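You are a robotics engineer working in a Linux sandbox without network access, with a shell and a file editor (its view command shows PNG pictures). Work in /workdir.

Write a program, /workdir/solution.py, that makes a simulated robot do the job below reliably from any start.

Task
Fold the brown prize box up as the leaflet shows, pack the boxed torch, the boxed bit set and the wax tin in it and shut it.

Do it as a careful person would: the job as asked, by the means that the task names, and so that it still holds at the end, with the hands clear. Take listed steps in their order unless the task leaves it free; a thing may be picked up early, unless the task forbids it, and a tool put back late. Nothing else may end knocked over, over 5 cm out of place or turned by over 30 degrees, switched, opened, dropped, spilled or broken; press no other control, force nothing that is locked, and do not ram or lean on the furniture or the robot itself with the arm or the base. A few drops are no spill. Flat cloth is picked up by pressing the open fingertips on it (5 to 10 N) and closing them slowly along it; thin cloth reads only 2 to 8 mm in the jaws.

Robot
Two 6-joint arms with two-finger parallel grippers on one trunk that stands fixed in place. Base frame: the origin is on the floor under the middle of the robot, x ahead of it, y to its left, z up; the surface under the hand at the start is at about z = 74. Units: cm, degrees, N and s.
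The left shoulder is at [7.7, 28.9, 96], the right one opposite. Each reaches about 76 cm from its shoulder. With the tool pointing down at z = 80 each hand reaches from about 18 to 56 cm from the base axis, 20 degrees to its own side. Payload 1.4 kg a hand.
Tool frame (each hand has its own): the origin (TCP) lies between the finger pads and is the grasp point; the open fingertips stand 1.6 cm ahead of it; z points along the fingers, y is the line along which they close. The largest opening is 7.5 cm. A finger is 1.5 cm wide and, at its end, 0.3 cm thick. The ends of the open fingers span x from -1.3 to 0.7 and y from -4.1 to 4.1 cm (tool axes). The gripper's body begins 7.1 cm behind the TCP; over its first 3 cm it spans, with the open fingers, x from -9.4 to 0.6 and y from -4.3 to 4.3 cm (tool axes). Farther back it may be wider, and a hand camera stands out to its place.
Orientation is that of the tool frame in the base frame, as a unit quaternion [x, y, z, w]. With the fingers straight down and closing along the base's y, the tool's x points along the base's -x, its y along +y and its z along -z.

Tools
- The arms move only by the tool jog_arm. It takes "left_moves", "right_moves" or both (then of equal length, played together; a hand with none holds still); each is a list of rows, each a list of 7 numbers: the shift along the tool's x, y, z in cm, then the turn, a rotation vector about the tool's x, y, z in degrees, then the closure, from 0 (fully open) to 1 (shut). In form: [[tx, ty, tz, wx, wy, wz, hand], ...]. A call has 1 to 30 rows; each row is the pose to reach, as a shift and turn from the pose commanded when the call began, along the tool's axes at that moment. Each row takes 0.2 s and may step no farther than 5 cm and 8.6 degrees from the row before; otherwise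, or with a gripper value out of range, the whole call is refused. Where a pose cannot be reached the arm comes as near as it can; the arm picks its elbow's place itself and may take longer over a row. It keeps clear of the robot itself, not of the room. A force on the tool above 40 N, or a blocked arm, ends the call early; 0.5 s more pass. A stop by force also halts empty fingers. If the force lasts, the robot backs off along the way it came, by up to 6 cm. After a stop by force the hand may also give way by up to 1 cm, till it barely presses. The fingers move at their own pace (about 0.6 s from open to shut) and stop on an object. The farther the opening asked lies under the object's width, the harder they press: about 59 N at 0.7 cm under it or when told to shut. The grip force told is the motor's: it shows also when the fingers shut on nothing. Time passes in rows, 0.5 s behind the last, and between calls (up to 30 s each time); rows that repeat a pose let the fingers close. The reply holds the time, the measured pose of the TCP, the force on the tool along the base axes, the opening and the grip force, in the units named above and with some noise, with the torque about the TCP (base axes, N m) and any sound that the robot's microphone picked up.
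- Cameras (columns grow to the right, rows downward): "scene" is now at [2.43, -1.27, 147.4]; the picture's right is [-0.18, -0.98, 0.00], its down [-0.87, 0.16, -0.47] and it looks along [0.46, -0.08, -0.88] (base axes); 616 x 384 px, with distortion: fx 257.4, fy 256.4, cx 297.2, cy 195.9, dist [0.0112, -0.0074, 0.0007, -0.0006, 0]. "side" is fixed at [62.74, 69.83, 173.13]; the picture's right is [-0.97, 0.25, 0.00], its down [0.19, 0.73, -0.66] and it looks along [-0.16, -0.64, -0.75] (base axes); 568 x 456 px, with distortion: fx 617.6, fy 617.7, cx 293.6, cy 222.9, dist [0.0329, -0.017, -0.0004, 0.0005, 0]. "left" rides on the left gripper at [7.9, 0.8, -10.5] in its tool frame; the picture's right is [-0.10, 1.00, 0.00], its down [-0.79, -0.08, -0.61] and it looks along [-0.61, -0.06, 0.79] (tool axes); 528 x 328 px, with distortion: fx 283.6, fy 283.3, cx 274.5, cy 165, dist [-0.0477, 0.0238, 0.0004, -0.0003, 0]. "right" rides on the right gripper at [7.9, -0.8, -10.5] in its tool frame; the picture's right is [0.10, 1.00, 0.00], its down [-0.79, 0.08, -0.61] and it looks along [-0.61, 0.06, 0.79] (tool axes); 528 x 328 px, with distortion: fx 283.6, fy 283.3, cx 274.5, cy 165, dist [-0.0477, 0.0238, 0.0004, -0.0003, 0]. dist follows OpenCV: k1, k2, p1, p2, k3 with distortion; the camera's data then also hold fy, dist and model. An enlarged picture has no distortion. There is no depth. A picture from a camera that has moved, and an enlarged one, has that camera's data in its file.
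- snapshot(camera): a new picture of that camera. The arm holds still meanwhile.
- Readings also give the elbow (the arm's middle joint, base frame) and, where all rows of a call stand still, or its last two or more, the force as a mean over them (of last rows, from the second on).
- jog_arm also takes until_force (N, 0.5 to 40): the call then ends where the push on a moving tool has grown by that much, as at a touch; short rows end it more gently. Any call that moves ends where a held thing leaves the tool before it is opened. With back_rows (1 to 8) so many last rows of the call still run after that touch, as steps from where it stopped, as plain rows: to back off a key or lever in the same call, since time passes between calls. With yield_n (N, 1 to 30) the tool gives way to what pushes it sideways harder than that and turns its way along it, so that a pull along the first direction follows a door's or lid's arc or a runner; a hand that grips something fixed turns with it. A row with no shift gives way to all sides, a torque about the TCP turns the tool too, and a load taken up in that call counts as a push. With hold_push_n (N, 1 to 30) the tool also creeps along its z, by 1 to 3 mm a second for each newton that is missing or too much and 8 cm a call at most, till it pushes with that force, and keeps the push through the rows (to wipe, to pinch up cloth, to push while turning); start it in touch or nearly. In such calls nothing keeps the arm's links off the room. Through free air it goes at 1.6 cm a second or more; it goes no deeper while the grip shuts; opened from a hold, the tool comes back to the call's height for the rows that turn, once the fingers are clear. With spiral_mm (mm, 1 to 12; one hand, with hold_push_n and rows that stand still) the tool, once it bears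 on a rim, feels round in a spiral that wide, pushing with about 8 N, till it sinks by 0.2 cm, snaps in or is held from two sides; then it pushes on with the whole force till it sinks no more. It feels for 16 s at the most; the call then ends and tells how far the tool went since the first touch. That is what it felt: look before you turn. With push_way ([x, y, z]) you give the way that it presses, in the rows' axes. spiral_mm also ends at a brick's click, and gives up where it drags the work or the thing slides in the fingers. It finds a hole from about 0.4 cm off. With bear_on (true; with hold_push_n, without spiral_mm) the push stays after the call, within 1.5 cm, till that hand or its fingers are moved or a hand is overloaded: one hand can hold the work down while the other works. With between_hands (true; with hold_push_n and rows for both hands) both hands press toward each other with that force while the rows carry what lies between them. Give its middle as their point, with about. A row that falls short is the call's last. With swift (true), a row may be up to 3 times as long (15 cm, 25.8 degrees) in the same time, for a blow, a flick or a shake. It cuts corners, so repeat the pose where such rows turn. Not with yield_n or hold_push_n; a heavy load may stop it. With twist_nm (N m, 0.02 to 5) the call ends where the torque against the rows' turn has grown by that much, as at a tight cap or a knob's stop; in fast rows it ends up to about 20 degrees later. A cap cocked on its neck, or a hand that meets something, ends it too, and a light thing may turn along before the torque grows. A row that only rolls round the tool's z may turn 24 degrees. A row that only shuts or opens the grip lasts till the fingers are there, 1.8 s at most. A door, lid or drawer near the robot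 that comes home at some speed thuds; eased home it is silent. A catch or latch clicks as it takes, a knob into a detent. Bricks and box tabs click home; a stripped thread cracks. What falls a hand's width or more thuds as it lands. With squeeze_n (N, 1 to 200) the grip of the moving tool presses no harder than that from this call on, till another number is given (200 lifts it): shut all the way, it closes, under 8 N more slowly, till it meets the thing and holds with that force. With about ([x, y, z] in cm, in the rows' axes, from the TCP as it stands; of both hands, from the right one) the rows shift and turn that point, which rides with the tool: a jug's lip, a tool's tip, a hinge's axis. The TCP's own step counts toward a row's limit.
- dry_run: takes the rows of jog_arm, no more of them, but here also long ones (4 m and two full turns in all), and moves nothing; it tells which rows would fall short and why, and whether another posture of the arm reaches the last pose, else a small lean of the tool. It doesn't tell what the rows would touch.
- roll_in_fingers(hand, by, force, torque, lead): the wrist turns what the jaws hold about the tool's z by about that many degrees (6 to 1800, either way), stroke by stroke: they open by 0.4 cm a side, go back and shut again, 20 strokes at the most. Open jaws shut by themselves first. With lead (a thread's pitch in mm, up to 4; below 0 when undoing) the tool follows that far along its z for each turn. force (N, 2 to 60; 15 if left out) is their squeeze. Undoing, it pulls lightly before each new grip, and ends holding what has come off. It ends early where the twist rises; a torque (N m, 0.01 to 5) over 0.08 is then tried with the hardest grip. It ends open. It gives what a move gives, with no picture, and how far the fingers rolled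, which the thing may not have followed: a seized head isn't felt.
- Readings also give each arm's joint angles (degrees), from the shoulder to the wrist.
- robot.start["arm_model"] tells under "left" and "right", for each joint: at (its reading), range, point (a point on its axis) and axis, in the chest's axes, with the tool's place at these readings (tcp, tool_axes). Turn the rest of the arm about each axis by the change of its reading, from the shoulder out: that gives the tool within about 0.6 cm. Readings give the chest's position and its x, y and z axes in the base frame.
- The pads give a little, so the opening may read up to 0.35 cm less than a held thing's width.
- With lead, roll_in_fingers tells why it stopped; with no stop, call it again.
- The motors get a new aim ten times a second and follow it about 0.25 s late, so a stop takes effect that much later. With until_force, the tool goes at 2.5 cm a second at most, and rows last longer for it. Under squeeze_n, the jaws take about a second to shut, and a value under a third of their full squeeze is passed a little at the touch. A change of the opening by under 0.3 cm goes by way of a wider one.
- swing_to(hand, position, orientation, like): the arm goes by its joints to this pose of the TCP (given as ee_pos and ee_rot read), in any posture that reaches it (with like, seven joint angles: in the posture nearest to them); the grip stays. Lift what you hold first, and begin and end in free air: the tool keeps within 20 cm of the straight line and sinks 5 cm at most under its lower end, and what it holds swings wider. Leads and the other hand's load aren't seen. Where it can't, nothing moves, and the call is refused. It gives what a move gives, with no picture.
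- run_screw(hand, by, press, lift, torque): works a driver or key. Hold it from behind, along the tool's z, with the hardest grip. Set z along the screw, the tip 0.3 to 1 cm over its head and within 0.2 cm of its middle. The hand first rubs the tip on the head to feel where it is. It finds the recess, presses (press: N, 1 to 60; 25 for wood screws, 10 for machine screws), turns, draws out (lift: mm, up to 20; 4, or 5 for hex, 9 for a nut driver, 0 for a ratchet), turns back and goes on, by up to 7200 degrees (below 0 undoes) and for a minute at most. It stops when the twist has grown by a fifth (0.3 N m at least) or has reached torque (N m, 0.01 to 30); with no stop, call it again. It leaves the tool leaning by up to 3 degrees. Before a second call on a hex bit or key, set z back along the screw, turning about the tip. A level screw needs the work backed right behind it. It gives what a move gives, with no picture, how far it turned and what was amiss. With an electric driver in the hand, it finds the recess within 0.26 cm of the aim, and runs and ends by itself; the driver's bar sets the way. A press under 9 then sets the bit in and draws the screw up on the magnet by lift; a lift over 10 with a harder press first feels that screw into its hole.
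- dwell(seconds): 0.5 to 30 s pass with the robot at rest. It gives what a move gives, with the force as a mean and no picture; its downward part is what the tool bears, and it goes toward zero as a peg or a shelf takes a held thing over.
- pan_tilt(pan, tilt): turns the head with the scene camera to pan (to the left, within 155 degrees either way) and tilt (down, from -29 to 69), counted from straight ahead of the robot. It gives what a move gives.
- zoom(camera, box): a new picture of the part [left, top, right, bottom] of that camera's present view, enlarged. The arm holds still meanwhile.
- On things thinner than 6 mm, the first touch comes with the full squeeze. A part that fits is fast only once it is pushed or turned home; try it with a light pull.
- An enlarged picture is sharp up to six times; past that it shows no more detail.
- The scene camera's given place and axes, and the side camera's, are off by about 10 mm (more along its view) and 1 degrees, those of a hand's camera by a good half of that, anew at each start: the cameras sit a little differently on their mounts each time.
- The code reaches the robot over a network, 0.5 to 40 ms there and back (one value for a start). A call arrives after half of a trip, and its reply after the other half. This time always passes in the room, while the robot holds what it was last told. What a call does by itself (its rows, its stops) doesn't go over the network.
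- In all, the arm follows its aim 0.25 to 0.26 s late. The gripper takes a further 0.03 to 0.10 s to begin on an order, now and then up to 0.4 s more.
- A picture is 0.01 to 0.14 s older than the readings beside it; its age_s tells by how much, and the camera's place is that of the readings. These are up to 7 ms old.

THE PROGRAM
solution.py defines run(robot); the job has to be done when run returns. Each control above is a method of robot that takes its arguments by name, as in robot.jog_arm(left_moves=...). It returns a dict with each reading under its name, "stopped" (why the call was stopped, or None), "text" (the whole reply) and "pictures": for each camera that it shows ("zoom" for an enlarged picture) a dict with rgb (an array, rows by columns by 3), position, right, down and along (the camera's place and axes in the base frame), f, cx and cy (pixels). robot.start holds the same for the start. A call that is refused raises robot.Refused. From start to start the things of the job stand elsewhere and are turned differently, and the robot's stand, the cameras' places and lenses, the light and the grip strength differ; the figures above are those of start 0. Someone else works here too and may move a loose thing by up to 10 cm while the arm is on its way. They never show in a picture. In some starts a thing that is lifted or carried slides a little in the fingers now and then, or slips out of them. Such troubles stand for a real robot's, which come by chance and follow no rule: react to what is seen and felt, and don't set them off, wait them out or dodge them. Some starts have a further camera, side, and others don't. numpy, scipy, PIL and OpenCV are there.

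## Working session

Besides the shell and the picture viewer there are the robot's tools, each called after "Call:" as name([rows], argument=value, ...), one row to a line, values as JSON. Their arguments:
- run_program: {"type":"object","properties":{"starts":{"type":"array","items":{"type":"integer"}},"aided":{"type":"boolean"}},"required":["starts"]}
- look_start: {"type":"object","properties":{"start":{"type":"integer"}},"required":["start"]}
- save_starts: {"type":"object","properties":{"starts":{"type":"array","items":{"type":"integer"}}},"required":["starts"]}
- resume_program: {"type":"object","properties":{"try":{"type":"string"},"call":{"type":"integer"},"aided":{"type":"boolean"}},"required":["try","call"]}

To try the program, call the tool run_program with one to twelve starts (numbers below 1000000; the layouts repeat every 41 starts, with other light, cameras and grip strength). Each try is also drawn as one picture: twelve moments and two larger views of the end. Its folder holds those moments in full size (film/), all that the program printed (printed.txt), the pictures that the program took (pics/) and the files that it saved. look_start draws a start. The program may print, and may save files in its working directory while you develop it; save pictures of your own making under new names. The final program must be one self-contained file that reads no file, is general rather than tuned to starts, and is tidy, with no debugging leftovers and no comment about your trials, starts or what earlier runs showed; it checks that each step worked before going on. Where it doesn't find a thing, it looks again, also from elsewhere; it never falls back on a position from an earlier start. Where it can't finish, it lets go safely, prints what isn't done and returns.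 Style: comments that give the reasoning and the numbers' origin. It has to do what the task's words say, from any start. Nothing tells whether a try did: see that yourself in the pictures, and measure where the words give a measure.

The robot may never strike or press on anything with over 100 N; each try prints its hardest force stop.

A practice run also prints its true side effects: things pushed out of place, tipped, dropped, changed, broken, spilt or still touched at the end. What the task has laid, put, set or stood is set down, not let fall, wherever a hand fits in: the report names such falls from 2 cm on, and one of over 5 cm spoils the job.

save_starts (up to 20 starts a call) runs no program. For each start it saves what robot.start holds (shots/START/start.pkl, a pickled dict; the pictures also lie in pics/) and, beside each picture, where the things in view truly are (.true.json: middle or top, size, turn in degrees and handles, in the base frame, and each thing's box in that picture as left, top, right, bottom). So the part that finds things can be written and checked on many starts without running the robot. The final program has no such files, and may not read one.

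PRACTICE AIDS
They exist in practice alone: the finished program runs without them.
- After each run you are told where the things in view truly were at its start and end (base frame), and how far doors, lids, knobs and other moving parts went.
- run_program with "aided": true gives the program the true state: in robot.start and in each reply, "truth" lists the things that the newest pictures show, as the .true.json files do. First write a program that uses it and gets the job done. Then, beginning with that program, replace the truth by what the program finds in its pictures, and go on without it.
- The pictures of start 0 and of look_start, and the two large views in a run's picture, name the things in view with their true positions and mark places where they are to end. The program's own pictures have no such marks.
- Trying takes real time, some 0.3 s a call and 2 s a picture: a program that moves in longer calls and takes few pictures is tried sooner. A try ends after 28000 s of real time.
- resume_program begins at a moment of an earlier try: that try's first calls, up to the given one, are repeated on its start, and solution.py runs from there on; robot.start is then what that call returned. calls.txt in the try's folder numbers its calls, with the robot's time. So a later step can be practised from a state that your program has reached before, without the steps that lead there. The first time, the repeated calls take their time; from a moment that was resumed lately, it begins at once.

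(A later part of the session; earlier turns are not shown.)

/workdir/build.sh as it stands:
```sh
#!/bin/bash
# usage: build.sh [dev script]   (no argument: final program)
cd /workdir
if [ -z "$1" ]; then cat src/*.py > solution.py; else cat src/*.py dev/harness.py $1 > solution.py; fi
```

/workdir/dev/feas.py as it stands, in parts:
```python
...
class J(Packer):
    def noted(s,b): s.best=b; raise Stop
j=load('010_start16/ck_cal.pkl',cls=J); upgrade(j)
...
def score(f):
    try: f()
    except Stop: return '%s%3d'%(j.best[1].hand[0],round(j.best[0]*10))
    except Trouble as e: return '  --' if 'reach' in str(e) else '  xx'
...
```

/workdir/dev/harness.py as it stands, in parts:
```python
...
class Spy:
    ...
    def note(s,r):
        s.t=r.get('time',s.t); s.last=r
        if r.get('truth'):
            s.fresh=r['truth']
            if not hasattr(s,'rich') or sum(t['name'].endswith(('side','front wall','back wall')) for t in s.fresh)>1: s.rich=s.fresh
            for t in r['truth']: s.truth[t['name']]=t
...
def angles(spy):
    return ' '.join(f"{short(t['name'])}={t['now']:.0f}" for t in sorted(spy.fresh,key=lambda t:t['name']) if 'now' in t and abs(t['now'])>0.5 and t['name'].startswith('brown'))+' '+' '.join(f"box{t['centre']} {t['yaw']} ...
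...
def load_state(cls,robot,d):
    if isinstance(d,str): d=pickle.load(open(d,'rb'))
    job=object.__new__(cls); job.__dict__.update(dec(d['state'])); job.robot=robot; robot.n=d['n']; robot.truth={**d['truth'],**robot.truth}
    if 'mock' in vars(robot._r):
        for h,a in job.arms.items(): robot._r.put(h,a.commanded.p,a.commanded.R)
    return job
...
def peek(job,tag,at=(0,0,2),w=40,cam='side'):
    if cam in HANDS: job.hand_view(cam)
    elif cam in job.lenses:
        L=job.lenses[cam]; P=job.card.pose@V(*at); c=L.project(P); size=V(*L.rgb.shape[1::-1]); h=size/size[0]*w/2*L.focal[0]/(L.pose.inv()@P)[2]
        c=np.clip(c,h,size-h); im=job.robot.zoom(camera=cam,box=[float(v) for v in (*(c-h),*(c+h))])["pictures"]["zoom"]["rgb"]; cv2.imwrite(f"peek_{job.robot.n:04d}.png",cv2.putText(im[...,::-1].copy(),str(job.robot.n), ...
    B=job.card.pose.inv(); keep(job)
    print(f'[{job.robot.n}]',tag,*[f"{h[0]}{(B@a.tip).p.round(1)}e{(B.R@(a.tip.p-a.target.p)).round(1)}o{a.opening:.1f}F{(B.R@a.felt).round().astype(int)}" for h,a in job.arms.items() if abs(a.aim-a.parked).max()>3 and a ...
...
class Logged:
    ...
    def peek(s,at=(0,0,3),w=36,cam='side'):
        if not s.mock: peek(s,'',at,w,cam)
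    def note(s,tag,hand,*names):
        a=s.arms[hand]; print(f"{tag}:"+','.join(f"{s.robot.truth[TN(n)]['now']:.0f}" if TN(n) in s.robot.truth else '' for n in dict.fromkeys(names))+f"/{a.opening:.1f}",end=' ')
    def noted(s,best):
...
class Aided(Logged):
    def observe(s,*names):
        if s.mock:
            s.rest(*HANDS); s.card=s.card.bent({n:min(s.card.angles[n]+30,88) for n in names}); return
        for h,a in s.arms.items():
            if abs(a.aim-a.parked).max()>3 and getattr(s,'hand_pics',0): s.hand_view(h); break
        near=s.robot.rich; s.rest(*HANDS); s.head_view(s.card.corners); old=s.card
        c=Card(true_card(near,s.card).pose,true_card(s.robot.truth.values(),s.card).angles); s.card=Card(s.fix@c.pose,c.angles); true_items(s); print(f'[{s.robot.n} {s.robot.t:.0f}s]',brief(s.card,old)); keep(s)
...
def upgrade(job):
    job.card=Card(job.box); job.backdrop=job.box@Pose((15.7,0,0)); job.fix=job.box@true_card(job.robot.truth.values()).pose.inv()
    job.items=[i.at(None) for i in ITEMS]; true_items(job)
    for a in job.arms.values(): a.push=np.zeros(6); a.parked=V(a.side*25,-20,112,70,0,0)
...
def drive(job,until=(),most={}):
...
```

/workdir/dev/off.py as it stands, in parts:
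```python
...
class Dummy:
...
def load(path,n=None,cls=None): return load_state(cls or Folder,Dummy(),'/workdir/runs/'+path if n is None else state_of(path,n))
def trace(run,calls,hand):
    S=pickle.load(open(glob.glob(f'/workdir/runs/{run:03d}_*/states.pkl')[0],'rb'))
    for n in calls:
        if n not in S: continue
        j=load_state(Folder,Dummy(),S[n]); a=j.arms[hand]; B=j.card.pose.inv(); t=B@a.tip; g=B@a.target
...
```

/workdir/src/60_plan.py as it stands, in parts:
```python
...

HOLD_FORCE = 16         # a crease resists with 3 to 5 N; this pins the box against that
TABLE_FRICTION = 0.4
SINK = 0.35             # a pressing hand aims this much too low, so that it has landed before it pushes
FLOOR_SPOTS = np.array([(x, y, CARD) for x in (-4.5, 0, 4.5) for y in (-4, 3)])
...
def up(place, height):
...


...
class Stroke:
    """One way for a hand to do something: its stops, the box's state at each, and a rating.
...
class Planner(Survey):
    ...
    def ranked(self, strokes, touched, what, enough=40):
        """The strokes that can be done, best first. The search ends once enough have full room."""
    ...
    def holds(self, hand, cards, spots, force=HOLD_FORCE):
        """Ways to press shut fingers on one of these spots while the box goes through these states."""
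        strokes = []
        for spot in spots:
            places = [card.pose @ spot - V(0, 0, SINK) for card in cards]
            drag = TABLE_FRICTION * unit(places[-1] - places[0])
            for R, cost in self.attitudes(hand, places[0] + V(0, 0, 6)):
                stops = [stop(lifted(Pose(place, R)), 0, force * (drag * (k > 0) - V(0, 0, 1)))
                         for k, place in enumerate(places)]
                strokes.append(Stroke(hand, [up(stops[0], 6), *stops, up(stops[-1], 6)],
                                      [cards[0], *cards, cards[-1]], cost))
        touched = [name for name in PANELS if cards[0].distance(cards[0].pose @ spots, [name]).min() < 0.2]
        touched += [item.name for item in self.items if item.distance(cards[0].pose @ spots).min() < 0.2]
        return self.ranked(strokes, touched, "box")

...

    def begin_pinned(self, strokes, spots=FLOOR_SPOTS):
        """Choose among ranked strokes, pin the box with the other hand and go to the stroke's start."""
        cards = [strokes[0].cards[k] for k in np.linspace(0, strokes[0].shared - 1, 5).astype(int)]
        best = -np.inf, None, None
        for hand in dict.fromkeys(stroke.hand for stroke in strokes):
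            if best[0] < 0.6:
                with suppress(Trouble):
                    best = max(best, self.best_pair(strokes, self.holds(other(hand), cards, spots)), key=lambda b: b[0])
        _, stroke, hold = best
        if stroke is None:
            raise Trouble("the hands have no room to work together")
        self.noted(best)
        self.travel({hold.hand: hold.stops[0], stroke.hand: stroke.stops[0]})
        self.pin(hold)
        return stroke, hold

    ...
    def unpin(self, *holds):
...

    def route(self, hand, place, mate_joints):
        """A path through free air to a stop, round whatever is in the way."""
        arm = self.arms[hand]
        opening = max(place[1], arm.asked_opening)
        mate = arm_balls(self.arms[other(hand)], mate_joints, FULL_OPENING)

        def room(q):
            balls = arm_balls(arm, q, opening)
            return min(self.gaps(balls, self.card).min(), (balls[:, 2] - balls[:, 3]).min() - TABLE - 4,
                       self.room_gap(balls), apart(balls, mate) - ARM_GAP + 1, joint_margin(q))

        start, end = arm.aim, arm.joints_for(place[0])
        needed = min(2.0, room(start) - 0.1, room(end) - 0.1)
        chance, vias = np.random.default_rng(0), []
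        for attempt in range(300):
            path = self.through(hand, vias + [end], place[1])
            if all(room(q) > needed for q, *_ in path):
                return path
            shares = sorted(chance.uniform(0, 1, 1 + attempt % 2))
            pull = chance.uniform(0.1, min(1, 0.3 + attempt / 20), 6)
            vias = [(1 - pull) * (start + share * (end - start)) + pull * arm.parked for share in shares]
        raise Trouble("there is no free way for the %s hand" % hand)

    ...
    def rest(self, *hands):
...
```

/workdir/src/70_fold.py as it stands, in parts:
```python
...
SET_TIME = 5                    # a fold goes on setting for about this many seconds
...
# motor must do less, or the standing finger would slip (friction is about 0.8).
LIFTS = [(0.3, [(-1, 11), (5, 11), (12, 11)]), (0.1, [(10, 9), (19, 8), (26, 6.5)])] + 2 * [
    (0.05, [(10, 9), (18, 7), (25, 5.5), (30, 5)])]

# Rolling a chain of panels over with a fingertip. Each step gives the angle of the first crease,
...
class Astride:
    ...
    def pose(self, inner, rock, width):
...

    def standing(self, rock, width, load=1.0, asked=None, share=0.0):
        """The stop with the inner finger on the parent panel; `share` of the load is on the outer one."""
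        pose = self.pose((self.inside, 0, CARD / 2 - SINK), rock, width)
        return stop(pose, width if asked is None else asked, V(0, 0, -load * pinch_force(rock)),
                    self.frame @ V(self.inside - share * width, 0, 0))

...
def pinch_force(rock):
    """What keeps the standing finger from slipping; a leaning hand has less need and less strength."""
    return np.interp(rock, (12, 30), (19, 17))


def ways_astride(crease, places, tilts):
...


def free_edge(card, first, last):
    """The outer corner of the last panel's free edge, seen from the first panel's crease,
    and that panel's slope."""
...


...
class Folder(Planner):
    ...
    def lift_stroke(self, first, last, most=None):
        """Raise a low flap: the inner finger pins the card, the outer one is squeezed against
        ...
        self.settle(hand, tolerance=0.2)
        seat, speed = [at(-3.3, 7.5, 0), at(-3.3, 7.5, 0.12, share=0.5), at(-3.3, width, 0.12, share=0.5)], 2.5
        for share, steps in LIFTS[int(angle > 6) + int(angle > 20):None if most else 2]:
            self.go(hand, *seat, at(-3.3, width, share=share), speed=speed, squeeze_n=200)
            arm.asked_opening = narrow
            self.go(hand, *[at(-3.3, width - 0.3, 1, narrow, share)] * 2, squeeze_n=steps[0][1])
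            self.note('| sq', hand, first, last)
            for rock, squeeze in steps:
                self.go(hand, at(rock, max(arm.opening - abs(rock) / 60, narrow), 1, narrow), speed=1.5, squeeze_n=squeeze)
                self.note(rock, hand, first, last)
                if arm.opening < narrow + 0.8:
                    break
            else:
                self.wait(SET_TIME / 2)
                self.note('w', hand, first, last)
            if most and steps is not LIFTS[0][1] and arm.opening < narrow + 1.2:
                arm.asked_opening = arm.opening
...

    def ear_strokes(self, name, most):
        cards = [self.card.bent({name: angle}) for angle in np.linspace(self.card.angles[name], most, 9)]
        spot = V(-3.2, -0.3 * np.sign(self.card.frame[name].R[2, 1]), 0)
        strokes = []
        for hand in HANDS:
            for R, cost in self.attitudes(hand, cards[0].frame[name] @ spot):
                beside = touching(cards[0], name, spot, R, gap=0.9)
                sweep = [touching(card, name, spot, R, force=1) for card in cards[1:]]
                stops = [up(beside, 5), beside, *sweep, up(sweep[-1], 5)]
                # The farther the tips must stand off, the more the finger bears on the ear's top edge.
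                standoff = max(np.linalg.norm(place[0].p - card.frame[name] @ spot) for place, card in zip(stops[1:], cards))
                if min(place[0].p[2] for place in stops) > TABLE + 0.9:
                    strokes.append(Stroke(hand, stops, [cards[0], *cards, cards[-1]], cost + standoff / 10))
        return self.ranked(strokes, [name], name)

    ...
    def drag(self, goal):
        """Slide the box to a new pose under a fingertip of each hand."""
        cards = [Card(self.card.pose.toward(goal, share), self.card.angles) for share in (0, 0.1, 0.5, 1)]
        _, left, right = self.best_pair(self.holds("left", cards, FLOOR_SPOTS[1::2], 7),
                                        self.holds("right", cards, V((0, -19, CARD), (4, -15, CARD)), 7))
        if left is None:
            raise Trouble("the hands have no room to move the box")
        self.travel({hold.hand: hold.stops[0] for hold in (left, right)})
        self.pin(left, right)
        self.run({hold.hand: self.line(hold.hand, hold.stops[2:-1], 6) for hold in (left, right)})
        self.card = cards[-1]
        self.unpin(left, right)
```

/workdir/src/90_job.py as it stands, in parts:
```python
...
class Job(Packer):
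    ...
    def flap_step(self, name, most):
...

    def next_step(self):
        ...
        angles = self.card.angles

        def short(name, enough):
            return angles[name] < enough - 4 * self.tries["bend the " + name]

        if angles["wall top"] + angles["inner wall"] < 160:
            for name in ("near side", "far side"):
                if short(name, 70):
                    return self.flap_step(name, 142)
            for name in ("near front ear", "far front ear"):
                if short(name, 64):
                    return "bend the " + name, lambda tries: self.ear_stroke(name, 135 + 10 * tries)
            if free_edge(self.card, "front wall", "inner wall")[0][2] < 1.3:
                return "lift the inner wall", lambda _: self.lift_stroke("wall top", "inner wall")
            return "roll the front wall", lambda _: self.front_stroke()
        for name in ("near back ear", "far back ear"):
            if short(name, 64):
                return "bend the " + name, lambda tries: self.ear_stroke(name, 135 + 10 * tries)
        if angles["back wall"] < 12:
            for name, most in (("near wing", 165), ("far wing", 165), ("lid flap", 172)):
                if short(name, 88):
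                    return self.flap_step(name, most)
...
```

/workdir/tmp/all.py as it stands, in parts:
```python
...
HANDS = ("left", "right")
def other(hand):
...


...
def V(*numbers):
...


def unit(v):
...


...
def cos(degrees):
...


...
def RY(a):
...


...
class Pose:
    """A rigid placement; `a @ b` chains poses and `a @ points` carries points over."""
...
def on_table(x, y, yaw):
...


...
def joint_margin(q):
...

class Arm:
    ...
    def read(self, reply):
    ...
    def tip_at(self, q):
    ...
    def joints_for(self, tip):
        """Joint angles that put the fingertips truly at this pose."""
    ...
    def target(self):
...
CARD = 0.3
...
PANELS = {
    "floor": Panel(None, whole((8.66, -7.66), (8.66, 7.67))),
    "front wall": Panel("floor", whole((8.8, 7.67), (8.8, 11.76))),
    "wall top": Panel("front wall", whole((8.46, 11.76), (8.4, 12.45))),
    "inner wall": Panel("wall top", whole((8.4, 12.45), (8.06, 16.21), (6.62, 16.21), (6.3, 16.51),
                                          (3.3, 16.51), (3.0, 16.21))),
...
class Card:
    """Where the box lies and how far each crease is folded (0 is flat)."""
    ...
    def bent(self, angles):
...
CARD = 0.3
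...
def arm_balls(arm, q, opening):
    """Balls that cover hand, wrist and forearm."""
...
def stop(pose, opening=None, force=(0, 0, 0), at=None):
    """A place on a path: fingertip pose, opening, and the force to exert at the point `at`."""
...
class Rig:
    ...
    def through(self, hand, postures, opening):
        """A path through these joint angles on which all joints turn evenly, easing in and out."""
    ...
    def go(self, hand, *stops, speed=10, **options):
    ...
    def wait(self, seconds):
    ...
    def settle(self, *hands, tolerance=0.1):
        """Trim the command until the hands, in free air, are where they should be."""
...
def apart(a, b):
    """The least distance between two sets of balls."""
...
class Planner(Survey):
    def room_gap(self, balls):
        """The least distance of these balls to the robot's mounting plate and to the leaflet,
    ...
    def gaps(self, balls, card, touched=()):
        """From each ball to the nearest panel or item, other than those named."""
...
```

```bash
cd /workdir; grep -n "def pinch\|def lift\|def raise_flap\|class Pinch" runs/029_start16/solution.py; sed -n '/^class Pinch/,/def bend_stroke/p' runs/029_start16/solution.py | grep -v '^\s*$' | head -70; cat > tmp/a1.py <<'E'
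import sys;sys.path.insert(0,'/workdir/dev')
from off import *
trace(29,range(60,68),'right'); print()
trace(33,range(68,73),'right'); print()
trace(33,range(85,97),'right')
E
python tmp/a1.py
```

```text
766:def lifted(pose):
915:class Pinch:
956:    def pinch_stroke(self, name, places, most=None, last=None):
993:    def raise_flap(self, name, places, most, enough):
class Pinch:
    """A hand astride a crease: one finger stands on the card `inside` cm from it, the other is
    beyond the flap's edge. Rocking the hand about the first finger carries the flap up."""
    def __init__(self, crease, along, facing, tilt, inside):
        self.frame = crease @ Pose((inside, along, CARD / 2))
        self.axes, self.inside = tool(facing, tilt, 90), inside
    def at(self, rock, width, force=0.0, asked=None, share=0.0):
        """`share` is the part of the force that the outer finger bears."""
        pose = lifted(self.frame @ Pose(R=RY(rock)) @ Pose((-width / 2, 0, 0), self.axes))
        return stop(pose, width if asked is None else asked, V(0, 0, -force), self.frame @ V(-share * width, 0, 0))
def touching(card, name, spot, R, force=(0, 0, 0), gap=0.0):
    """The stop at which shut fingers with these axes, their tips at `spot` of a panel, just
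    meet its outer face or its edge."""
    frame, panel = card.frame[name], PANELS[name]
    tip = Pose(frame @ V(*spot, 0), R)
    local = (frame.inv() @ tip) @ finger_edges(0)
    over = ((local[:, :2] > panel.low[:2]) & (local[:, :2] < panel.high[:2])).all(1)
    return stop(tip.shifted(-frame.R[:, 2] * (local[over, 2].max() + CARD / 2 + gap)), 0, force)
def bending_force(card, name, point):
    """The least force at a point that bends this panel's crease on."""
    crease = card.crease[name]
    lever = np.cross(crease.R[:, 1], point - crease.p)
    return CREASE_TORQUE * 2 * abs(PANELS[name].corners[0, 1]) * lever / (lever @ lever)
class Folder(Planner):
    def plan_pinch(self, name, places, rock, span, touched):
        crease, strokes = self.card.crease[name], []
        for hand, along, facing, tilt in product(HANDS, places, (-90, 90), (0, -12, 12, -24, 24)):
            pinch = Pinch(crease, along, facing, tilt, min(7.05 - span, 3.8))
            stops = [up(pinch.at(-3, 7.5), 5.5), pinch.at(-3, 7.5, PINCH_FORCE), pinch.at(rock, 6, PINCH_FORCE),
                     pinch.at(rock, 3, PINCH_FORCE)]
            strokes.append(Stroke(hand, stops, [self.card] * 4, abs(tilt) / 60 + abs(along - places[0]) / 100, pinch))
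        return self.ranked(strokes, touched, "the " + name)[0]
    def pinch_stroke(self, name, places, most=None, last=None):
        """Raise a flap by one stroke; if its edge slides up the finger, fold it on to `most`."""
        last = last or name
        edge = self.card.crease[name].inv() @ (self.card.frame[last] @ V(-PANELS[last].length, 0, 0))
        angle = atan2(edge[2], -edge[0])
        span = max(-edge[0], 0) + CARD / 2 * sin(angle)
        rock = np.interp(angle, (0, 8, 18, 40), (14, 20, 26, 30))
        stroke = self.plan_pinch(name, places, rock, span, [name, last, PANELS[name].parent, "floor"])
        hand, at, inside, arm = stroke.hand, stroke.detail.at, stroke.detail.inside, self.arms[stroke.hand]
        width, narrow = inside + span, inside + 0.7
        self.travel(hand, stroke.stops[0])
        if angle < 50:
            self.go(hand, up(at(-3.3, 7.5), 0.7))
            self.go(hand, at(-3.3, 7.5), at(-3.3, 7.5, 3, share=0.5), at(-3.3, width, 3, share=0.5),
                    at(-3.3, width, PINCH_FORCE, share=0.4), speed=2)
            arm.asked_opening = narrow
            self.go(hand, *[at(-3.3, width - 0.3, PINCH_FORCE, narrow, 0.4)] * 2, squeeze_n=14 if angle < 8 else 12)
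            self.note('sq', hand, name, last)
            self.go(hand, at(-1, arm.opening, PINCH_FORCE, narrow), speed=1)
            for now in np.linspace(0, rock, 4)[1:]:
                # As the hand leans, its press helps to shut the jaws, so the motor must do less.
                self.go(hand, at(now, max(arm.opening - 0.3, narrow), PINCH_FORCE, narrow), speed=1.5,
                        squeeze_n=(14 if angle < 8 else 12.5) - PINCH_FORCE / 2 * sin(now - rock / 6))
                self.note(round(now), hand, name, last)
        else:
            self.go(hand, up(at(0, 7.5), 0.7), at(0, 7.5), at(5, 7.5, PINCH_FORCE), at(rock, 6.5, PINCH_FORCE),
                    at(rock, narrow, PINCH_FORCE), speed=4, squeeze_n=12)
        if most and arm.opening < narrow + 0.5:
            least = (inside * sin(most) + CARD / 2 * (1 + cos(most))) / sin(most - rock)
            self.go(hand, at(rock, least, PINCH_FORCE, least - 0.1), speed=2, squeeze_n=12)
            self.wait(SET_TIME)
        else:
            self.wait(3)
        self.note('held', hand, name, last)
        arm.asked_opening = arm.opening
        self.go(hand, at(rock / 2, 7.5, 8), at(0, 7.5), up(at(0, 7.5), 5.5), speed=5, squeeze_n=200)
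    def raise_flap(self, name, places, most, enough):
        for _ in range(6):
60 f- [-5.68 -0.16  5.73] f+ [-13.17  -0.12   5.34] err [-0.03 -0.14 -0.07] [-0.  -0.  -0.3] o 7.50/7.50 F [-0.  1. -1.] box [ 0. -0.]
61 f- [-5.7  -0.12  0.94] f+ [-13.19  -0.12   0.5 ] err [-0.05 -0.12 -0.06] [-0.  -0.1 -0. ] o 7.50/7.50 F [ 0. -0. -0.] box [ 0. -0.]
62 f- [-6.16 -0.06 -0.02] f+ [-13.23  -0.05  -0.24] err [-0.53 -0.06 -0.23] [-0.1  1.5 -0.1] o 7.07/7.05 F [ -0.  -1. -24.] box [ 0. -0.]
63 f- [-6.34 -0.07 -0.03] f+ [-12.96  -0.08  -0.25] err [-0.63 -0.08 -0.24] [-0.2  1.4  0.1] o 6.62/3.71 F [ -0.  -1. -24.] box [-0.17 -0.  ]
64 f- [-6.41 -0.05 -0.07] f+ [-13.02  -0.06   0.  ] err [-0.75 -0.06 -0.28] [-0.2  1.6  0.1] o 6.61/3.71 F [ -3.  -1. -27.] box [-0.17 -0.  ]
65 f- [-6.25 -0.06 -0.07] f+ [-12.78  -0.07   0.6 ] err [-0.73 -0.07 -0.29] [-0.3  1.2  0.2] o 6.56/3.71 F [ -3.  -1. -25.] box [-0.19 -0.  ]
66 f- [-6.19 -0.   -0.05] f+ [-12.56  -0.01   1.12] err [-0.64 -0.01 -0.27] [-0.3  1.1  0.2] o 6.48/3.71 F [ -3.  -1. -24.] box [-0.19 -0.  ]
67 f- [-6.12  0.01 -0.07] f+ [-12.28  -0.01   1.58] err [-0.55  0.   -0.29] [-0.   1.1  0.1] o 6.38/3.71 F [ -3.  -0. -22.] box [-0.19 -0.01]

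68 f- [-5.63 -0.04  0.9 ] f+ [-13.11  -0.06   0.47] err [ 0.02 -0.05 -0.05] [-0.1  0.   0.2] o 7.49/7.50 F [0. 0. 2.] box [0.25 0.02]
69 f- [-6.08  0.09  0.01] f+ [-13.13   0.06  -0.23] err [-0.44  0.07  0.14] [0.2 1.4 0.3] o 7.06/7.05 F [ -0.  -1. -22.] box [0.25 0.02]
70 f- [-6.19  0.08 -0.  ] f+ [-12.89   0.05  -0.23] err [-0.53  0.06  0.13] [0.  1.4 0.3] o 6.70/3.21 F [  0.  -1. -22.] box [0.16 0.02]
71 f- [-6.19  0.06 -0.01] f+ [-12.88   0.02  -0.04] err [-0.54  0.04  0.08] [-0.4  0.8  0.3] o 6.69/3.21 F [ -2.  -1. -25.] box [0.16 0.02]
72 f- [-6.25  0.12 -0.01] f+ [-11.61   0.1    0.48] err [0.01 0.11 0.  ] [-0.1  0.2  0.3] o 5.38/3.21 F [ -3.  -0. -22.] box [0.06 0.04]

85 f- [-5.77 -0.08  0.79] f+ [-13.26  -0.13   0.37] err [-0.12 -0.1  -0.15] [-0.2  0.1  0.4] o 7.50/7.50 F [0. 0. 2.] box [-0.02 -0.  ]
86 f- [-5.65 -0.09  1.07] f+ [-13.14  -0.1    0.64] err [-0.   -0.1   0.12] [ 0. -0.  0.] o 7.50/7.50 F [-0.  1.  5.] box [-0.02 -0.  ]
87 f- [-5.94  0.25  0.02] f+ [-13.02   0.23  -0.22] err [-0.31  0.23  0.15] [0.5 1.4 0.2] o 7.09/7.05 F [  0.  -1. -22.] box [-0.02 -0.  ]
88 f- [-6.06  0.21  0.02] f+ [-12.85   0.2   -0.22] err [-0.44  0.21  0.14] [0.5 1.3 0.1] o 6.80/3.21 F [  0.  -1. -22.] box [-0.13 -0.01]
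89 f- [-6.08  0.22 -0.03] f+ [-12.86   0.2   -0.04] err [-0.43  0.21  0.07] [0.5 0.9 0.2] o 6.78/3.21 F [ -2.  -1. -23.] box [-0.12 -0.01]
90 f- [-5.99  0.23  0.  ] f+ [-12.7    0.22   0.68] err [-0.37  0.22  0.1 ] [0.3 0.8 0.1] o 6.74/3.21 F [ -2.  -1. -22.] box [-0.13 -0.01]
91 f- [-6.39  0.44  0.05] f+ [-9.77  0.41  0.7 ] err [ 0.76  0.42 -0.26] [ 1.1 -1.2  0.3] o 3.44/3.21 F [ -3.   0. -18.] box [-0.47  0.12]
92 f- [-6.53  0.34 -0.01] f+ [-13.59   0.31  -0.12] err [-0.89  0.32  0.19] [0.9 2.5 0.3] o 7.06/7.05 F [ -0.  -2. -24.] box [-0.49  0.12]
93 f- [-6.57  0.28 -0.02] f+ [-13.31   0.26  -0.13] err [-0.92  0.27  0.17] [0.7 2.4 0.2] o 6.74/3.21 F [ -0.  -2. -24.] box [-0.54  0.14]
94 f- [-6.35  0.39 -0.  ] f+ [-12.81   0.37   1.27] err [-0.7   0.37  0.11] [0.8 1.1 0.1] o 6.58/3.21 F [ -2.  -1. -19.] box [-0.54  0.12]
95 f- [-6.26  0.37  0.01] f+ [-12.2    0.35   2.21] err [-0.62  0.36  0.14] [0.6 1.4 0. ] o 6.34/3.21 F [ -1.  -1. -17.] box [-0.54  0.12]
96 f- [-6.51  0.48  0.04] f+ [-10.05   0.45   1.77] err [ 0.02  0.46 -0.34] [ 1.3  0.1 -0. ] o 3.94/3.21 F [ -1.  -0. -14.] box [-0.76  0.22]
```

```bash
cd /workdir; python - <<'E'
s=open('src/70_fold.py').read()
s=s.replace("""LIFTS = [(0.3, [(-1, 11), (5, 11), (12, 11)]), (0.1, [(10, 9), (19, 8), (26, 6.5)])] + 2 * [
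    (0.05, [(10, 9), (18, 7), (25, 5.5), (30, 5)])]
""","""LIFTS = [(0.35, [(-1, 15), (4, 15), (9, 15)]), (0.1, [(7, 13), (14, 11.5), (20, 10)])] + 2 * [
    (0.05, [(9, 12), (16, 10), (22, 8.5), (28, 8)])]

# Scooping a flap up with one finger. Each step gives the flap's angle, how far the fingertip is
# past the edge, and the share of the thrust along the card that lets friction carry the edge.
SCOOP = [(0, 0, 1), (10, 0, 1), (22, 0, 1), (35, 0.2, 0.7), (50, 0.6, 0.3), (70, 1.2, 0), (90, 1.5, 0),
         (112, 1.5, 0), (135, 1.5, 0)]
CREASE_TORQUE = 16              # N cm, of one of the long creases
""")
s=s.replace("(19, 17))","(22, 20))")
s=s.replace("speed=1.5, squeeze_n=squeeze)","speed=1.5 if rock < 15 else 0.7,\n                        squeeze_n=squeeze)")
s=s.replace('''    def standing(self''','''    def hooking(self, outer, rock, width, force=(0, 0, 0)):
        """The stop with the outer fingertip at this place."""
        return stop(self.pose(outer + RY(rock) @ V(width, 0, 0), rock, width), width, self.frame.R @ force)

    def standing(self''')
s=s.replace('''    def ear_strokes(self''','''    def scoop_strokes(self, first, last, most, thrust):
        edge, _ = free_edge(self.card, first, last)
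        begun = self.card.angles[first]
        steps = [(begun, 0, np.interp(edge[2], (0.5, 1.5), (1, 0.2)))] + [s for s in SCOOP if begun + 3 < s[0] <= most]
        cards = [self.card.bent({first: angle}) for angle, *_ in steps]
        low = edge[2] < 1.3
        strokes = []
        for (hand, way, cost), (rock, wide) in product(ways_astride(self.card.crease[first], (0, -3.5, 3.5), (0, -15, 15, -30, 30)),
                                                       ((-25, 3), (-12, 3.5), (-4, 7.5))):
            stops = []
            for angle, past, share in steps:
                past, turn = max(past, min((edge[2] + CARD / 2) / cos(rock), 1.5)), RY(angle - begun)
                tip = turn @ edge + RY(max(angle, 90 + rock)) @ V(past, 0, 0)
                lever = np.cross(V(0, 1, 0), edge) / (edge @ edge) * min((angle - begun) / 15, 1)
                force = turn @ (CREASE_TORQUE * lever - min(share, steps[0][2]) * thrust * unit(edge))
                if not stops:
                    tip, press = tip - V(0, 0, 0.2 * low), V(2.5, 0, -3) * low
                    beside = way.hooking(tip - V(0.9, 0, 0), rock, wide)
                    stops, force = [up(beside, 5), beside, way.hooking(tip, rock, wide, press)], force + press
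                stops.append(way.hooking(tip, rock, np.interp(angle, (22, 70), (wide, min(wide, 3.5))), force))
            strokes.append(Stroke(hand, [*stops, up(stops[-1], 5)], [self.card] * 3 + cards + cards[-1:],
                                  cost / 2 + (25 + rock) / 80, way))
        return self.ranked(strokes, [first, last, "floor"], last)

    def scoop_stroke(self, first, last, most, thrust=11):
        strokes = self.scoop_strokes(first, last, most, thrust)
        inward = self.card.crease[first].R[:, 0]
        # The floor must be pinned near the crease, or it would tip up with the flap.
        spots = FLOOR_SPOTS[FLOOR_SPOTS @ self.card.pose.R.T @ inward < 1]
        stroke, hold = self.begin_pinned(strokes, spots, V(0, 0, -20) - 0.4 * thrust * inward)
        hand, stops = stroke.hand, stroke.stops
        self.go(hand, up(stops[1], 1))
        self.settle(hand, tolerance=0.2)
        for _ in range(2 * (free_edge(self.card, first, last)[0][2] < 0.3)):
            self.go(hand, *stops[1:4], speed=3)
            self.note('| on', hand, first, last)
            for place in stops[4:6]:
                self.go(hand, place, speed=2)
                self.note('', hand, first, last)
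            self.wait(1.5)
            self.go(hand, up(stops[5], 0), up(stops[1], 1))
            self.note('off', hand, first, last)
        self.go(hand, *stops[1:4], speed=3)
        for place in stops[4:-1]:
            self.go(hand, place, speed=3)
            self.note('', hand, first, last)
        self.wait(SET_TIME - 1)
        self.peek()
        self.go(hand, up(stops[-2], 0), up(stops[-3], 1.5), stops[-1])
        self.unpin(hold)

    def ear_strokes(self''')
s=s.replace('''self.holds("left", cards, FLOOR_SPOTS[1::2], 7)''','''self.holds("left", cards, FLOOR_SPOTS[1::2], V(0, 0, -7))''').replace("(4, -15, CARD)), 7))","(4, -15, CARD)), V(0, 0, -7)))")
open('src/70_fold.py','w').write(s)
s=open('src/60_plan.py').read()
s=s.replace("HOLD_FORCE = 16 ","HOLD_FORCE = V(0, 0, -16) ")
s=s.replace("force * (drag * (k > 0) - V(0, 0, 1)))","force - force[2] * drag * (k > 0))")
s=s.replace("def begin_pinned(self, strokes, spots=FLOOR_SPOTS):","def begin_pinned(self, strokes, spots=FLOOR_SPOTS, force=HOLD_FORCE):").replace("self.holds(other(hand), cards, spots))","self.holds(other(hand), cards, spots, force))")
s=s.replace("TABLE_FRICTION = 0.4","TABLE_FRICTION = 0.7")
open('src/60_plan.py','w').write(s)
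s=open('src/90_job.py').read()
s=s.replace("""                    return self.flap_step(name, 142)""","""                    return "raise the " + name, lambda _: self.scoop_stroke(name, name, 135)""")
s=s.replace("""self.lift_stroke("wall top", "inner wall")""","""self.scoop_stroke("front wall", "inner wall", 50, 7)""")
open('src/90_job.py','w').write(s)
s=open('dev/harness.py').read()
s=s.replace('''+f"/{a.opening:.1f}",end=' ')''','''+(f"/{a.opening:.1f}" if abs(a.opening-a.asked_opening)>0.1 or tag=='held' else 'e%.1f,%.1f'%tuple((s.card.crease[names[0]].R.T@(a.tip.p-a.target.p))[::2])),end=' ')''')
open('dev/harness.py','w').write(s)
E
cat > dev/x.py <<'E'
class Dev(Aided,Job): pass
def script(robot):
    job=load_state(Dev,robot,'/workdir/runs/010_start16/ck_cal.pkl'); upgrade(job); job.hand_pics=1; job.tries=Counter()
    job.rest(*HANDS); job.drag(on_table(35,-12,0)); job.observe()
    drive(job,most={'lift':2,'raise':2})
E
./build.sh dev/x.py; python dev/mock0.py 16 2>&1 | cut -c1-100
```

```text
raise near side <-0.22 r[-10  -4]z[-1 -5] l[-4  3]z[2 2]> | on:0e10.3,2.6 :0e9.2,3.5 :0e9.3,3.5 off:
raise near side <-0.04 l[-11   4]z[-4  5] r[ 0 -4]z[0 0]> :0e1.2,0.9 :0e2.4,2.4 :0e2.1,1.1 :0e1.6,-0
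raise far side <0.18 l[10  4]z[1 5] r[ 0 -4]z[-3 -1]> | on:0e9.7,-1.8 :0e8.6,-0.1 :0e9.5,-0.9 off:0e
raise far side <0.16 l[9 4]z[1 5] r[ 0 -4]z[-3 -1]> :0e2.0,0.0 :0e3.0,0.5 :0e3.0,-0.2 :0e3.1,-0.8 :0
bend near front ear <0.73 l[-11  11]z[-3  5] r[ 4 -4]z[0 0]> held:-0/0.0 
bend near front ear <0.80 l[-8 10]z[-2  3] r[ 0 -4]z[0 0]> held:-0/0.0 
bend far front ear <0.71 l[11 11]z[-1  3] r[-4 -4]z[0 0]> held:-0/0.0 
bend far front ear <0.77 l[ 8 11]z[0 3] r[-4 -4]z[0 0]> held:-0/0.0 
lift inner wall <0.94 l[ 0 16]z[0 4] r[-4  3]z[-2 -2]> | on:-0,0e4.0,1.3 :-0,0e3.6,2.6 :-0,0e3.5,2.3
roll front wall <0.86 l[ 0 17]z[0 6] r[-4 -4]z[-1 -3]> 
bend near back ear <0.71 r[-11 -11]z[-2 -3] l[-4  3]z[0 3]> held:0/0.0 
bend near back ear <0.81 r[ -7 -10]z[-2 -3] l[-4  3]z[0 3]> held:0/0.0 
bend far back ear <0.64 r[ 10 -11]z[ 0 -6] l[-4 -4]z[-1  3]> held:0/0.0 
bend far back ear <0.65 r[  7 -11]z[ 0 -6] l[-4 -4]z[-1  3]> held:0/0.0 
lift near wing <1.00 r[ -8 -19]z[-1  0]> | sq:0e-3.9,-1.7 -1:0e-4.2,-1.9 | sq:0e-5.1,-1.7 7:0e-2.0,-
bend near wing <1.00 r[ -8 -19]z[-1  0]> held:0/2.4 
bend near wing <1.00 r[ -8 -19]z[-1  0]> held:0/2.2 
bend near wing <1.00 r[ -8 -19]z[-1  0]> held:0/2.2 
lift far wing <1.00 r[  8 -19]z[1 0]> | sq:0e2.0,-3.9 -1:0e1.8,-3.4 | sq:0e0.8,-3.7 7:0e4.0,-3.4 hel
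bend far wing <1.00 r[  8 -19]z[1 0]> held:0/2.4 
lift lid flap <1.00 r[  0 -26]z[ 0 -1]> | sq:0e-0.3,-2.8 -1:0e-0.6,-2.6 | sq:0e-0.7,-2.7 7:0e0.3,-2.
bend lid flap <1.00 r[  0 -26]z[ 0 -1]> held:0/2.3 
lift lid <0.42 r[  8 -19]z[ 0 -5] l[-4 -4]z[-1  3]> 
end call 334 t 524.1999999999995 cpu 46
Traceback (most recent call last):
  File "/workdir/dev/mock0.py", line 29, in <module>
    m=Mock(sys.argv[1]); m.at=tuple(map(int,sys.argv[2:4])); os.chdir('/workdir/tmp'); runpy.run_pat
                                                                                       ~~~~~~~~~~~~~
  File "/workdir/solution.py", line 1530, in run
    try: script(robot)
         ~~~~~~^^^^^^^
  File "/workdir/solution.py", line 1609, in script
    drive(job,most={'lift':2,'raise':2})
    ~~~~~^^^^^^^^^^^^^^^^^^^^^^^^^^^^^^^
  File "/workdir/solution.py", line 1604, in drive
    job.observe()
    ~~~~~~~~~~~^^
  File "/workdir/solution.py", line 1577, in observe
    s.rest(*HANDS); s.card=s.card.bent({n:min(s.card.angles[n]+30,88) for n in names}); return
    ~~~~~~^^^^^^^^
  File "/workdir/solution.py", line 993, in rest
    self.travel({hand: stop(arm.tip_at(arm.parked), arm.asked_opening) for hand, arm in self.arms.it
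    ~~~~~~~~~~~^^^^^^^^^^^^^^^^^^^^^^^^^^^^^^^^^^^^^^^^^^^^^^^^^^^^^^^^^^^^^^^^^^^^^^^^^^^^^^^^^^^^^
  File "/workdir/solution.py", line 984, in travel
    paths[hand] = self.route(hand, place, joints[other(hand)])
                  ~~~~~~~~~~^^^^^^^^^^^^^^^^^^^^^^^^^^^^^^^^^^
  File "/workdir/solution.py", line 978, in route
    raise Trouble("there is no free way for the %s hand" % hand)
<run_path>.Trouble: there is no free way for the left hand
```

```bash
cd /workdir; python - <<'E'
s=open('src/70_fold.py').read()
s=s.replace("""        # The floor must be pinned near the crease, or it would tip up with the flap.
        spots = FLOOR_SPOTS[FLOOR_SPOTS @ self.card.pose.R.T @ inward < 1]
""","""        # The pin stands in line with the thrust, or the box would turn, and not too far
        # from the crease, or the floor would tip up with the flap.
        spots = V(*product((0, 3), (-2, 0, 2), [CARD])) @ PANELS[first].flat.R.T
""").replace("(0, -3.5, 3.5), (0, -15","(0, -2, 2), (0, -15").replace("0.4 * thrust * inward","0.5 * thrust * inward")
open('src/70_fold.py','w').write(s)
E
cat > tmp/a1.py <<'E'
import sys;sys.path.insert(0,'/workdir/dev')
from off import *
S=pickle.load(open('tmp/states.pkl','rb')); j=load_state(Job,Dummy(),S[334])
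a=j.arms['left']; mate=arm_balls(j.arms['right'],j.arms['right'].q,7.5)
print(a.aim,a.parked,a.joints_for(a.tip_at(a.parked)))
for q,*_ in j.through('left',[a.parked],0):
    b=arm_balls(a,q,0); print(V(j.gaps(b,j.card).min(),(b[:,2]-b[:,3]).min()-78,j.room_gap(b),apart(b,mate)-2,joint_margin(q)),end='')
from feas import *
for p in((36,-12,0),(40,-14,5),(36,-5,0),(44,-10,0)):
  j.card=Card(on_table(*p)); j.backdrop=j.card.pose@Pose((17,0,0)); print(p,end='')
  for n in('near side','far side'):
    print(score(lambda:j.scoop_stroke(n,n,135)),end=''); Logged.noted(j,j.best); j.card=j.card.bent({n:77})
  print()
E
python tmp/a1.py
```

```text
[-65.24  52.64  64.41  38.65   0.79  27.28] [ 25. -20. 112.  70.   0.   0.] [ 25. -20. 112.  70.   0.  -0.]
[ 5.43  2.84 12.05  1.25 43.51][ 8.13  4.47 13.61  1.41 45.68][ 7.07  6.03 14.87  3.64 45.93][ 7.28  7.54 15.99  5.8  44.51][ 8.65  8.98 16.97  8.52 43.08][10.8  10.35 17.38 11.65 41.66][13.48 11.65 16.4  14.76 40.23][16.41 12.87 15.76 18.17 38.81][17.87 14.01 15.46 21.68 37.38][17.86 15.07 15.5  25.21 35.96][18.45 16.05 15.87 28.69 34.53][18.99 16.95 16.56 32.07 33.11][19.76 17.76 17.51 35.34 31.68][20.5  18.49 17.47 38.46 30.26][21.35 19.13 16.5  41.43 28.83][22.37 19.68 15.51 44.23 27.41][23.52 20.15 14.54 46.85 25.98][24.74 20.53 13.63 49.19 24.56][25.98 20.82 12.8  51.1  23.13][27.2  21.03 12.09 51.1  21.71][28.38 21.15 11.51 50.76 20.28][29.49 21.18 11.08 50.26 18.86][30.12 21.17 10.87 49.87 18.  ](36, -12, 0)l  2<0.24 l[-12   2]z[-4  0] r[ 3 -2]z[0 0]> r -2<-0.16 r[10 -2]z[ 1 -5] l[0 2]z[-2  2]> 
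(40, -14, 5)l  4<0.45 l[-12   2]z[-4  5] r[ 3 -2]z[0 0]> r -1<-0.11 r[10 -2]z[ 1 -5] l[0 2]z[-2  3]> 
(36, -5, 0)l  1<0.09 l[-12   0]z[-4  0] r[ 3 -2]z[0 0]>   xx<0.09 l[-12   0]z[-4  0] r[ 3 -2]z[0 0]> 
(44, -10, 0)l  3<0.29 l[-12   2]z[-4  5] r[ 3 -2]z[0 0]> r -1<-0.07 r[10 -2]z[ 1 -5] l[0 2]z[-2  2]> 
```

```bash
cd /workdir; python - <<'E'
s=open('src/90_job.py').read()
s=s.replace("""                    return "raise the " + name, lambda _: self.scoop_stroke(name, name, 135)""","""                    return self.flap_step(name, 142)""")
open('src/90_job.py','w').write(s)
s=open('src/60_plan.py').read()
s=s.replace("needed = min(2.0, room(start) - 0.1, room(end) - 0.1)","needed = min(2.0, room(start) - 0.3, room(end) - 0.3)").replace("if all(room(q) > needed for","if all(room(q) > needed - attempt / 150 for")
open('src/60_plan.py','w').write(s)
s=open('dev/harness.py').read()
s=s.replace("if abs(a.opening-a.asked_opening)>0.1 or tag=='held'","if a.push[2]<-15")
open('dev/harness.py','w').write(s)
E
sed -i "s/most={'lift':2,'raise':2}/most={'lift':3}/" dev/x.py; ./build.sh dev/x.py; python dev/mock0.py 16 2>&1 | cut -c1-100 | tail -5
```

```text
shut lid <0.88 r[  3 -19]z[ 0 -6] l[-3  3]z[-3  5]> 
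DONE
end call 331 t 591.4999999999993 cpu 34
mock ok 591.4999999999993 273
```

Call:
resume_program(try="runs/010_start16", call=58, aided=true)

```text
start 16: the program ran to its end; ended at 346 s after 118 calls; force stops 0; side effects: none; picture: runs/034_start16/film.png
truly, at the start (base frame, cm): brown prize box middle [40.1, -11.9, 74.1], turned -177.0 degrees; boxed torch middle [54.6, 19.0, 75.3], turned -179.0 degrees; brown prize box inside top [40.1, -12.1, 74.3], turned -177.0 degrees; boxed bit set middle [30.2, 15.0, 75.0], turned -155.0 degrees; wax tin middle [40.4, 21.6, 75.0], turned 174.0 degrees; brown prize box right side middle [29.4, -12.4, 74.1], turned to 0.0 degrees (shut 90.0, open 0.0); brown prize box right front ear middle [29.0, -2.5, 74.1], turned to -0.0 degrees (shut 90.0, open 0.0); brown prize box right back ear middle [29.8, -22.0, 74.1], turned to 0.0 degrees (shut 90.0, open 0.0); brown prize box front wall middle [39.7, -2.2, 74.1], turned to -0.0 degrees (shut 90.0, open 0.0); steel ball middle [37.3, 32.0, 75.9], turned -90.0 degrees; brown prize box wall top middle [39.5, 0.2, 74.1], turned to 0.0 degrees (shut 90.0, open 0.0); brown prize box inner wall middle [39.4, 2.5, 74.1], turned to 0.0 degrees (shut 90.0, open 0.0); steel ball middle [37.3, 36.0, 75.9], turned -90.0 degrees; brown prize box back wall middle [40.5, -21.6, 74.1], turned to -0.0 degrees (shut 90.0, open 0.0); teal cell middle [41.5, 33.8, 75.7], turned -90.0 degrees; thumb nut middle [30.2, 39.5, 74.6], turned -90.0 degrees
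truly, at the end (base frame, cm): brown prize box middle [37.8, -11.6, 74.1], turned -180.0 degrees; boxed torch middle [54.6, 19.0, 75.3], turned -179.0 degrees; brown prize box inside top [37.8, -11.8, 74.3], turned -180.0 degrees; boxed bit set middle [30.2, 15.0, 75.0], turned -155.0 degrees; wax tin middle [40.4, 21.6, 75.0], turned 174.0 degrees; thumb nut middle [30.2, 39.5, 74.6], turned -90.0 degrees; thumb nut middle [30.2, 45.5, 74.6], turned -90.0 degrees; steel ball middle [37.3, 36.0, 75.9], turned -90.0 degrees; steel ball middle [37.3, 40.0, 75.9], turned -90.0 degrees; steel ball middle [37.3, 32.0, 75.9], turned -90.0 degrees; steel ball middle [37.3, 44.0, 75.9], turned -90.0 degrees; brown prize box right lid wing middle [28.1, -30.8, 74.2], turned to 0.2 degrees (shut 90.0, open 0.0); brown prize box lid flap middle [37.9, -39.3, 74.2], turned to 0.1 degrees (shut 90.0, open 0.0); teal cell middle [41.5, 33.8, 75.7], turned -90.0 degrees; teal cell middle [41.5, 42.2, 75.7], turned -90.0 degrees; brown prize box right back ear middle [28.7, -21.3, 76.1], turned to -0.1 degrees (shut 90.0, open 0.0)
truly, parts that move: brown prize box right side turns from 90 (shut) to 0 (open) degrees: 0 at the start, 0 to 132.5 on the way, 75.8 at the end; brown prize box right front ear turns from 90 (shut) to 0 (open) degrees: -0 at the start, -0.2 to -0 on the way, -0.2 at the end; brown prize box right back ear turns from 90 (shut) to 0 (open) degrees: 0 at the start, -0.1 to 0.5 on the way, -0.1 at the end; brown prize box front wall turns from 90 (shut) to 0 (open) degrees: -0 at the start, -0 to 0.7 on the way, 0.5 at the end; brown prize box wall top turns from 90 (shut) to 0 (open) degrees: 0 at the start, -0.1 to 0 on the way, -0.1 at the end; brown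 prize box inner wall turns from 90 (shut) to 0 (open) degrees: 0 at the start, 0 to 0 on the way, -0 at the end; brown prize box back wall turns from 90 (shut) to 0 (open) degrees: -0 at the start, -0 to 0.2 on the way, 0 at the end; brown prize box right lid wing turns from 90 (shut) to 0 (open) degrees: 0 at the start, 0 to 0.2 on the way, 0.2 at the end
[66 132s] (35.8,-11.9,2.0) 
lift near side <1.00 r[-9  0]z[-1  0]> | sq:0/6.8 -1:3/6.8 4:12/6.7 9:19/6.6 w:20/6.6 | sq:5/6.7 7:21/6.6 14:32/6.1 20:39/5.5 w:39/5.5 | sq:17/5.7 9:36/5.2 16:43/4.5 22:49/4.2 28:52/3.9 held:51/3.6 [94 184s] (36.9,-12.1,0.8) ns=26
lift near side <1.00 r[-9  0]z[-1  0]> | sq:26/6.6 9:48/6.1 16:62/5.0 22:68/4.1 held:67/3.2 [107 213s] (38.4,-12.2,-0.1) ns=37
lift near side <1.00 r[-9  0]z[-1  0]> | sq:44/6.3 9:89/4.0 held:132/2.4 [120 240s] (38.2,-12.2,0.1) ns=76
lift far side <1.00 r[9 0]z[1 0]> | sq:0/6.8 -1:3/6.8 4:11/6.8 9:20/6.7 w:20/6.7 | sq:6/6.8 7:22/6.7 14:8/4.2 20:8/3.2 held:8/1.8 [140 279s] (38.6,-12.1,-0.2) fs=8
lift far side <1.00 r[9 0]z[1 0]> | sq:8/6.7 7:26/6.4 14:27/5.6 20:34/5.2 w:34/5.2 | sq:14/5.6 9:27/4.3 16:26/3.7 held:38/3.6 [159 320s] (37.3,-12.0,0.9) fs=17
lift far side <1.00 r[9 0]z[1 0]> | sq:17/6.6 7:36/6.3 14:47/5.9 20:46/4.5 w:41/3.6   >>[171] stopped in row 5 (right hand): the arm was blocked (hand on something outside); the commanded pose is now the measured one
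TROUBLE a move was stopped (stopped in row 5 (right hand): the arm was blocked (hand on something 
[172]  r[9.4 0.4 1.8]e[-0.   0.1  0. ]o3.1F[0 0 0] (37.9,-11.7,1.2) fs=24
[176 346s] (36.7,-11.9,1.7) fs=24
HALT lift the far side
end call 176 t 346.4 cpu 3
```

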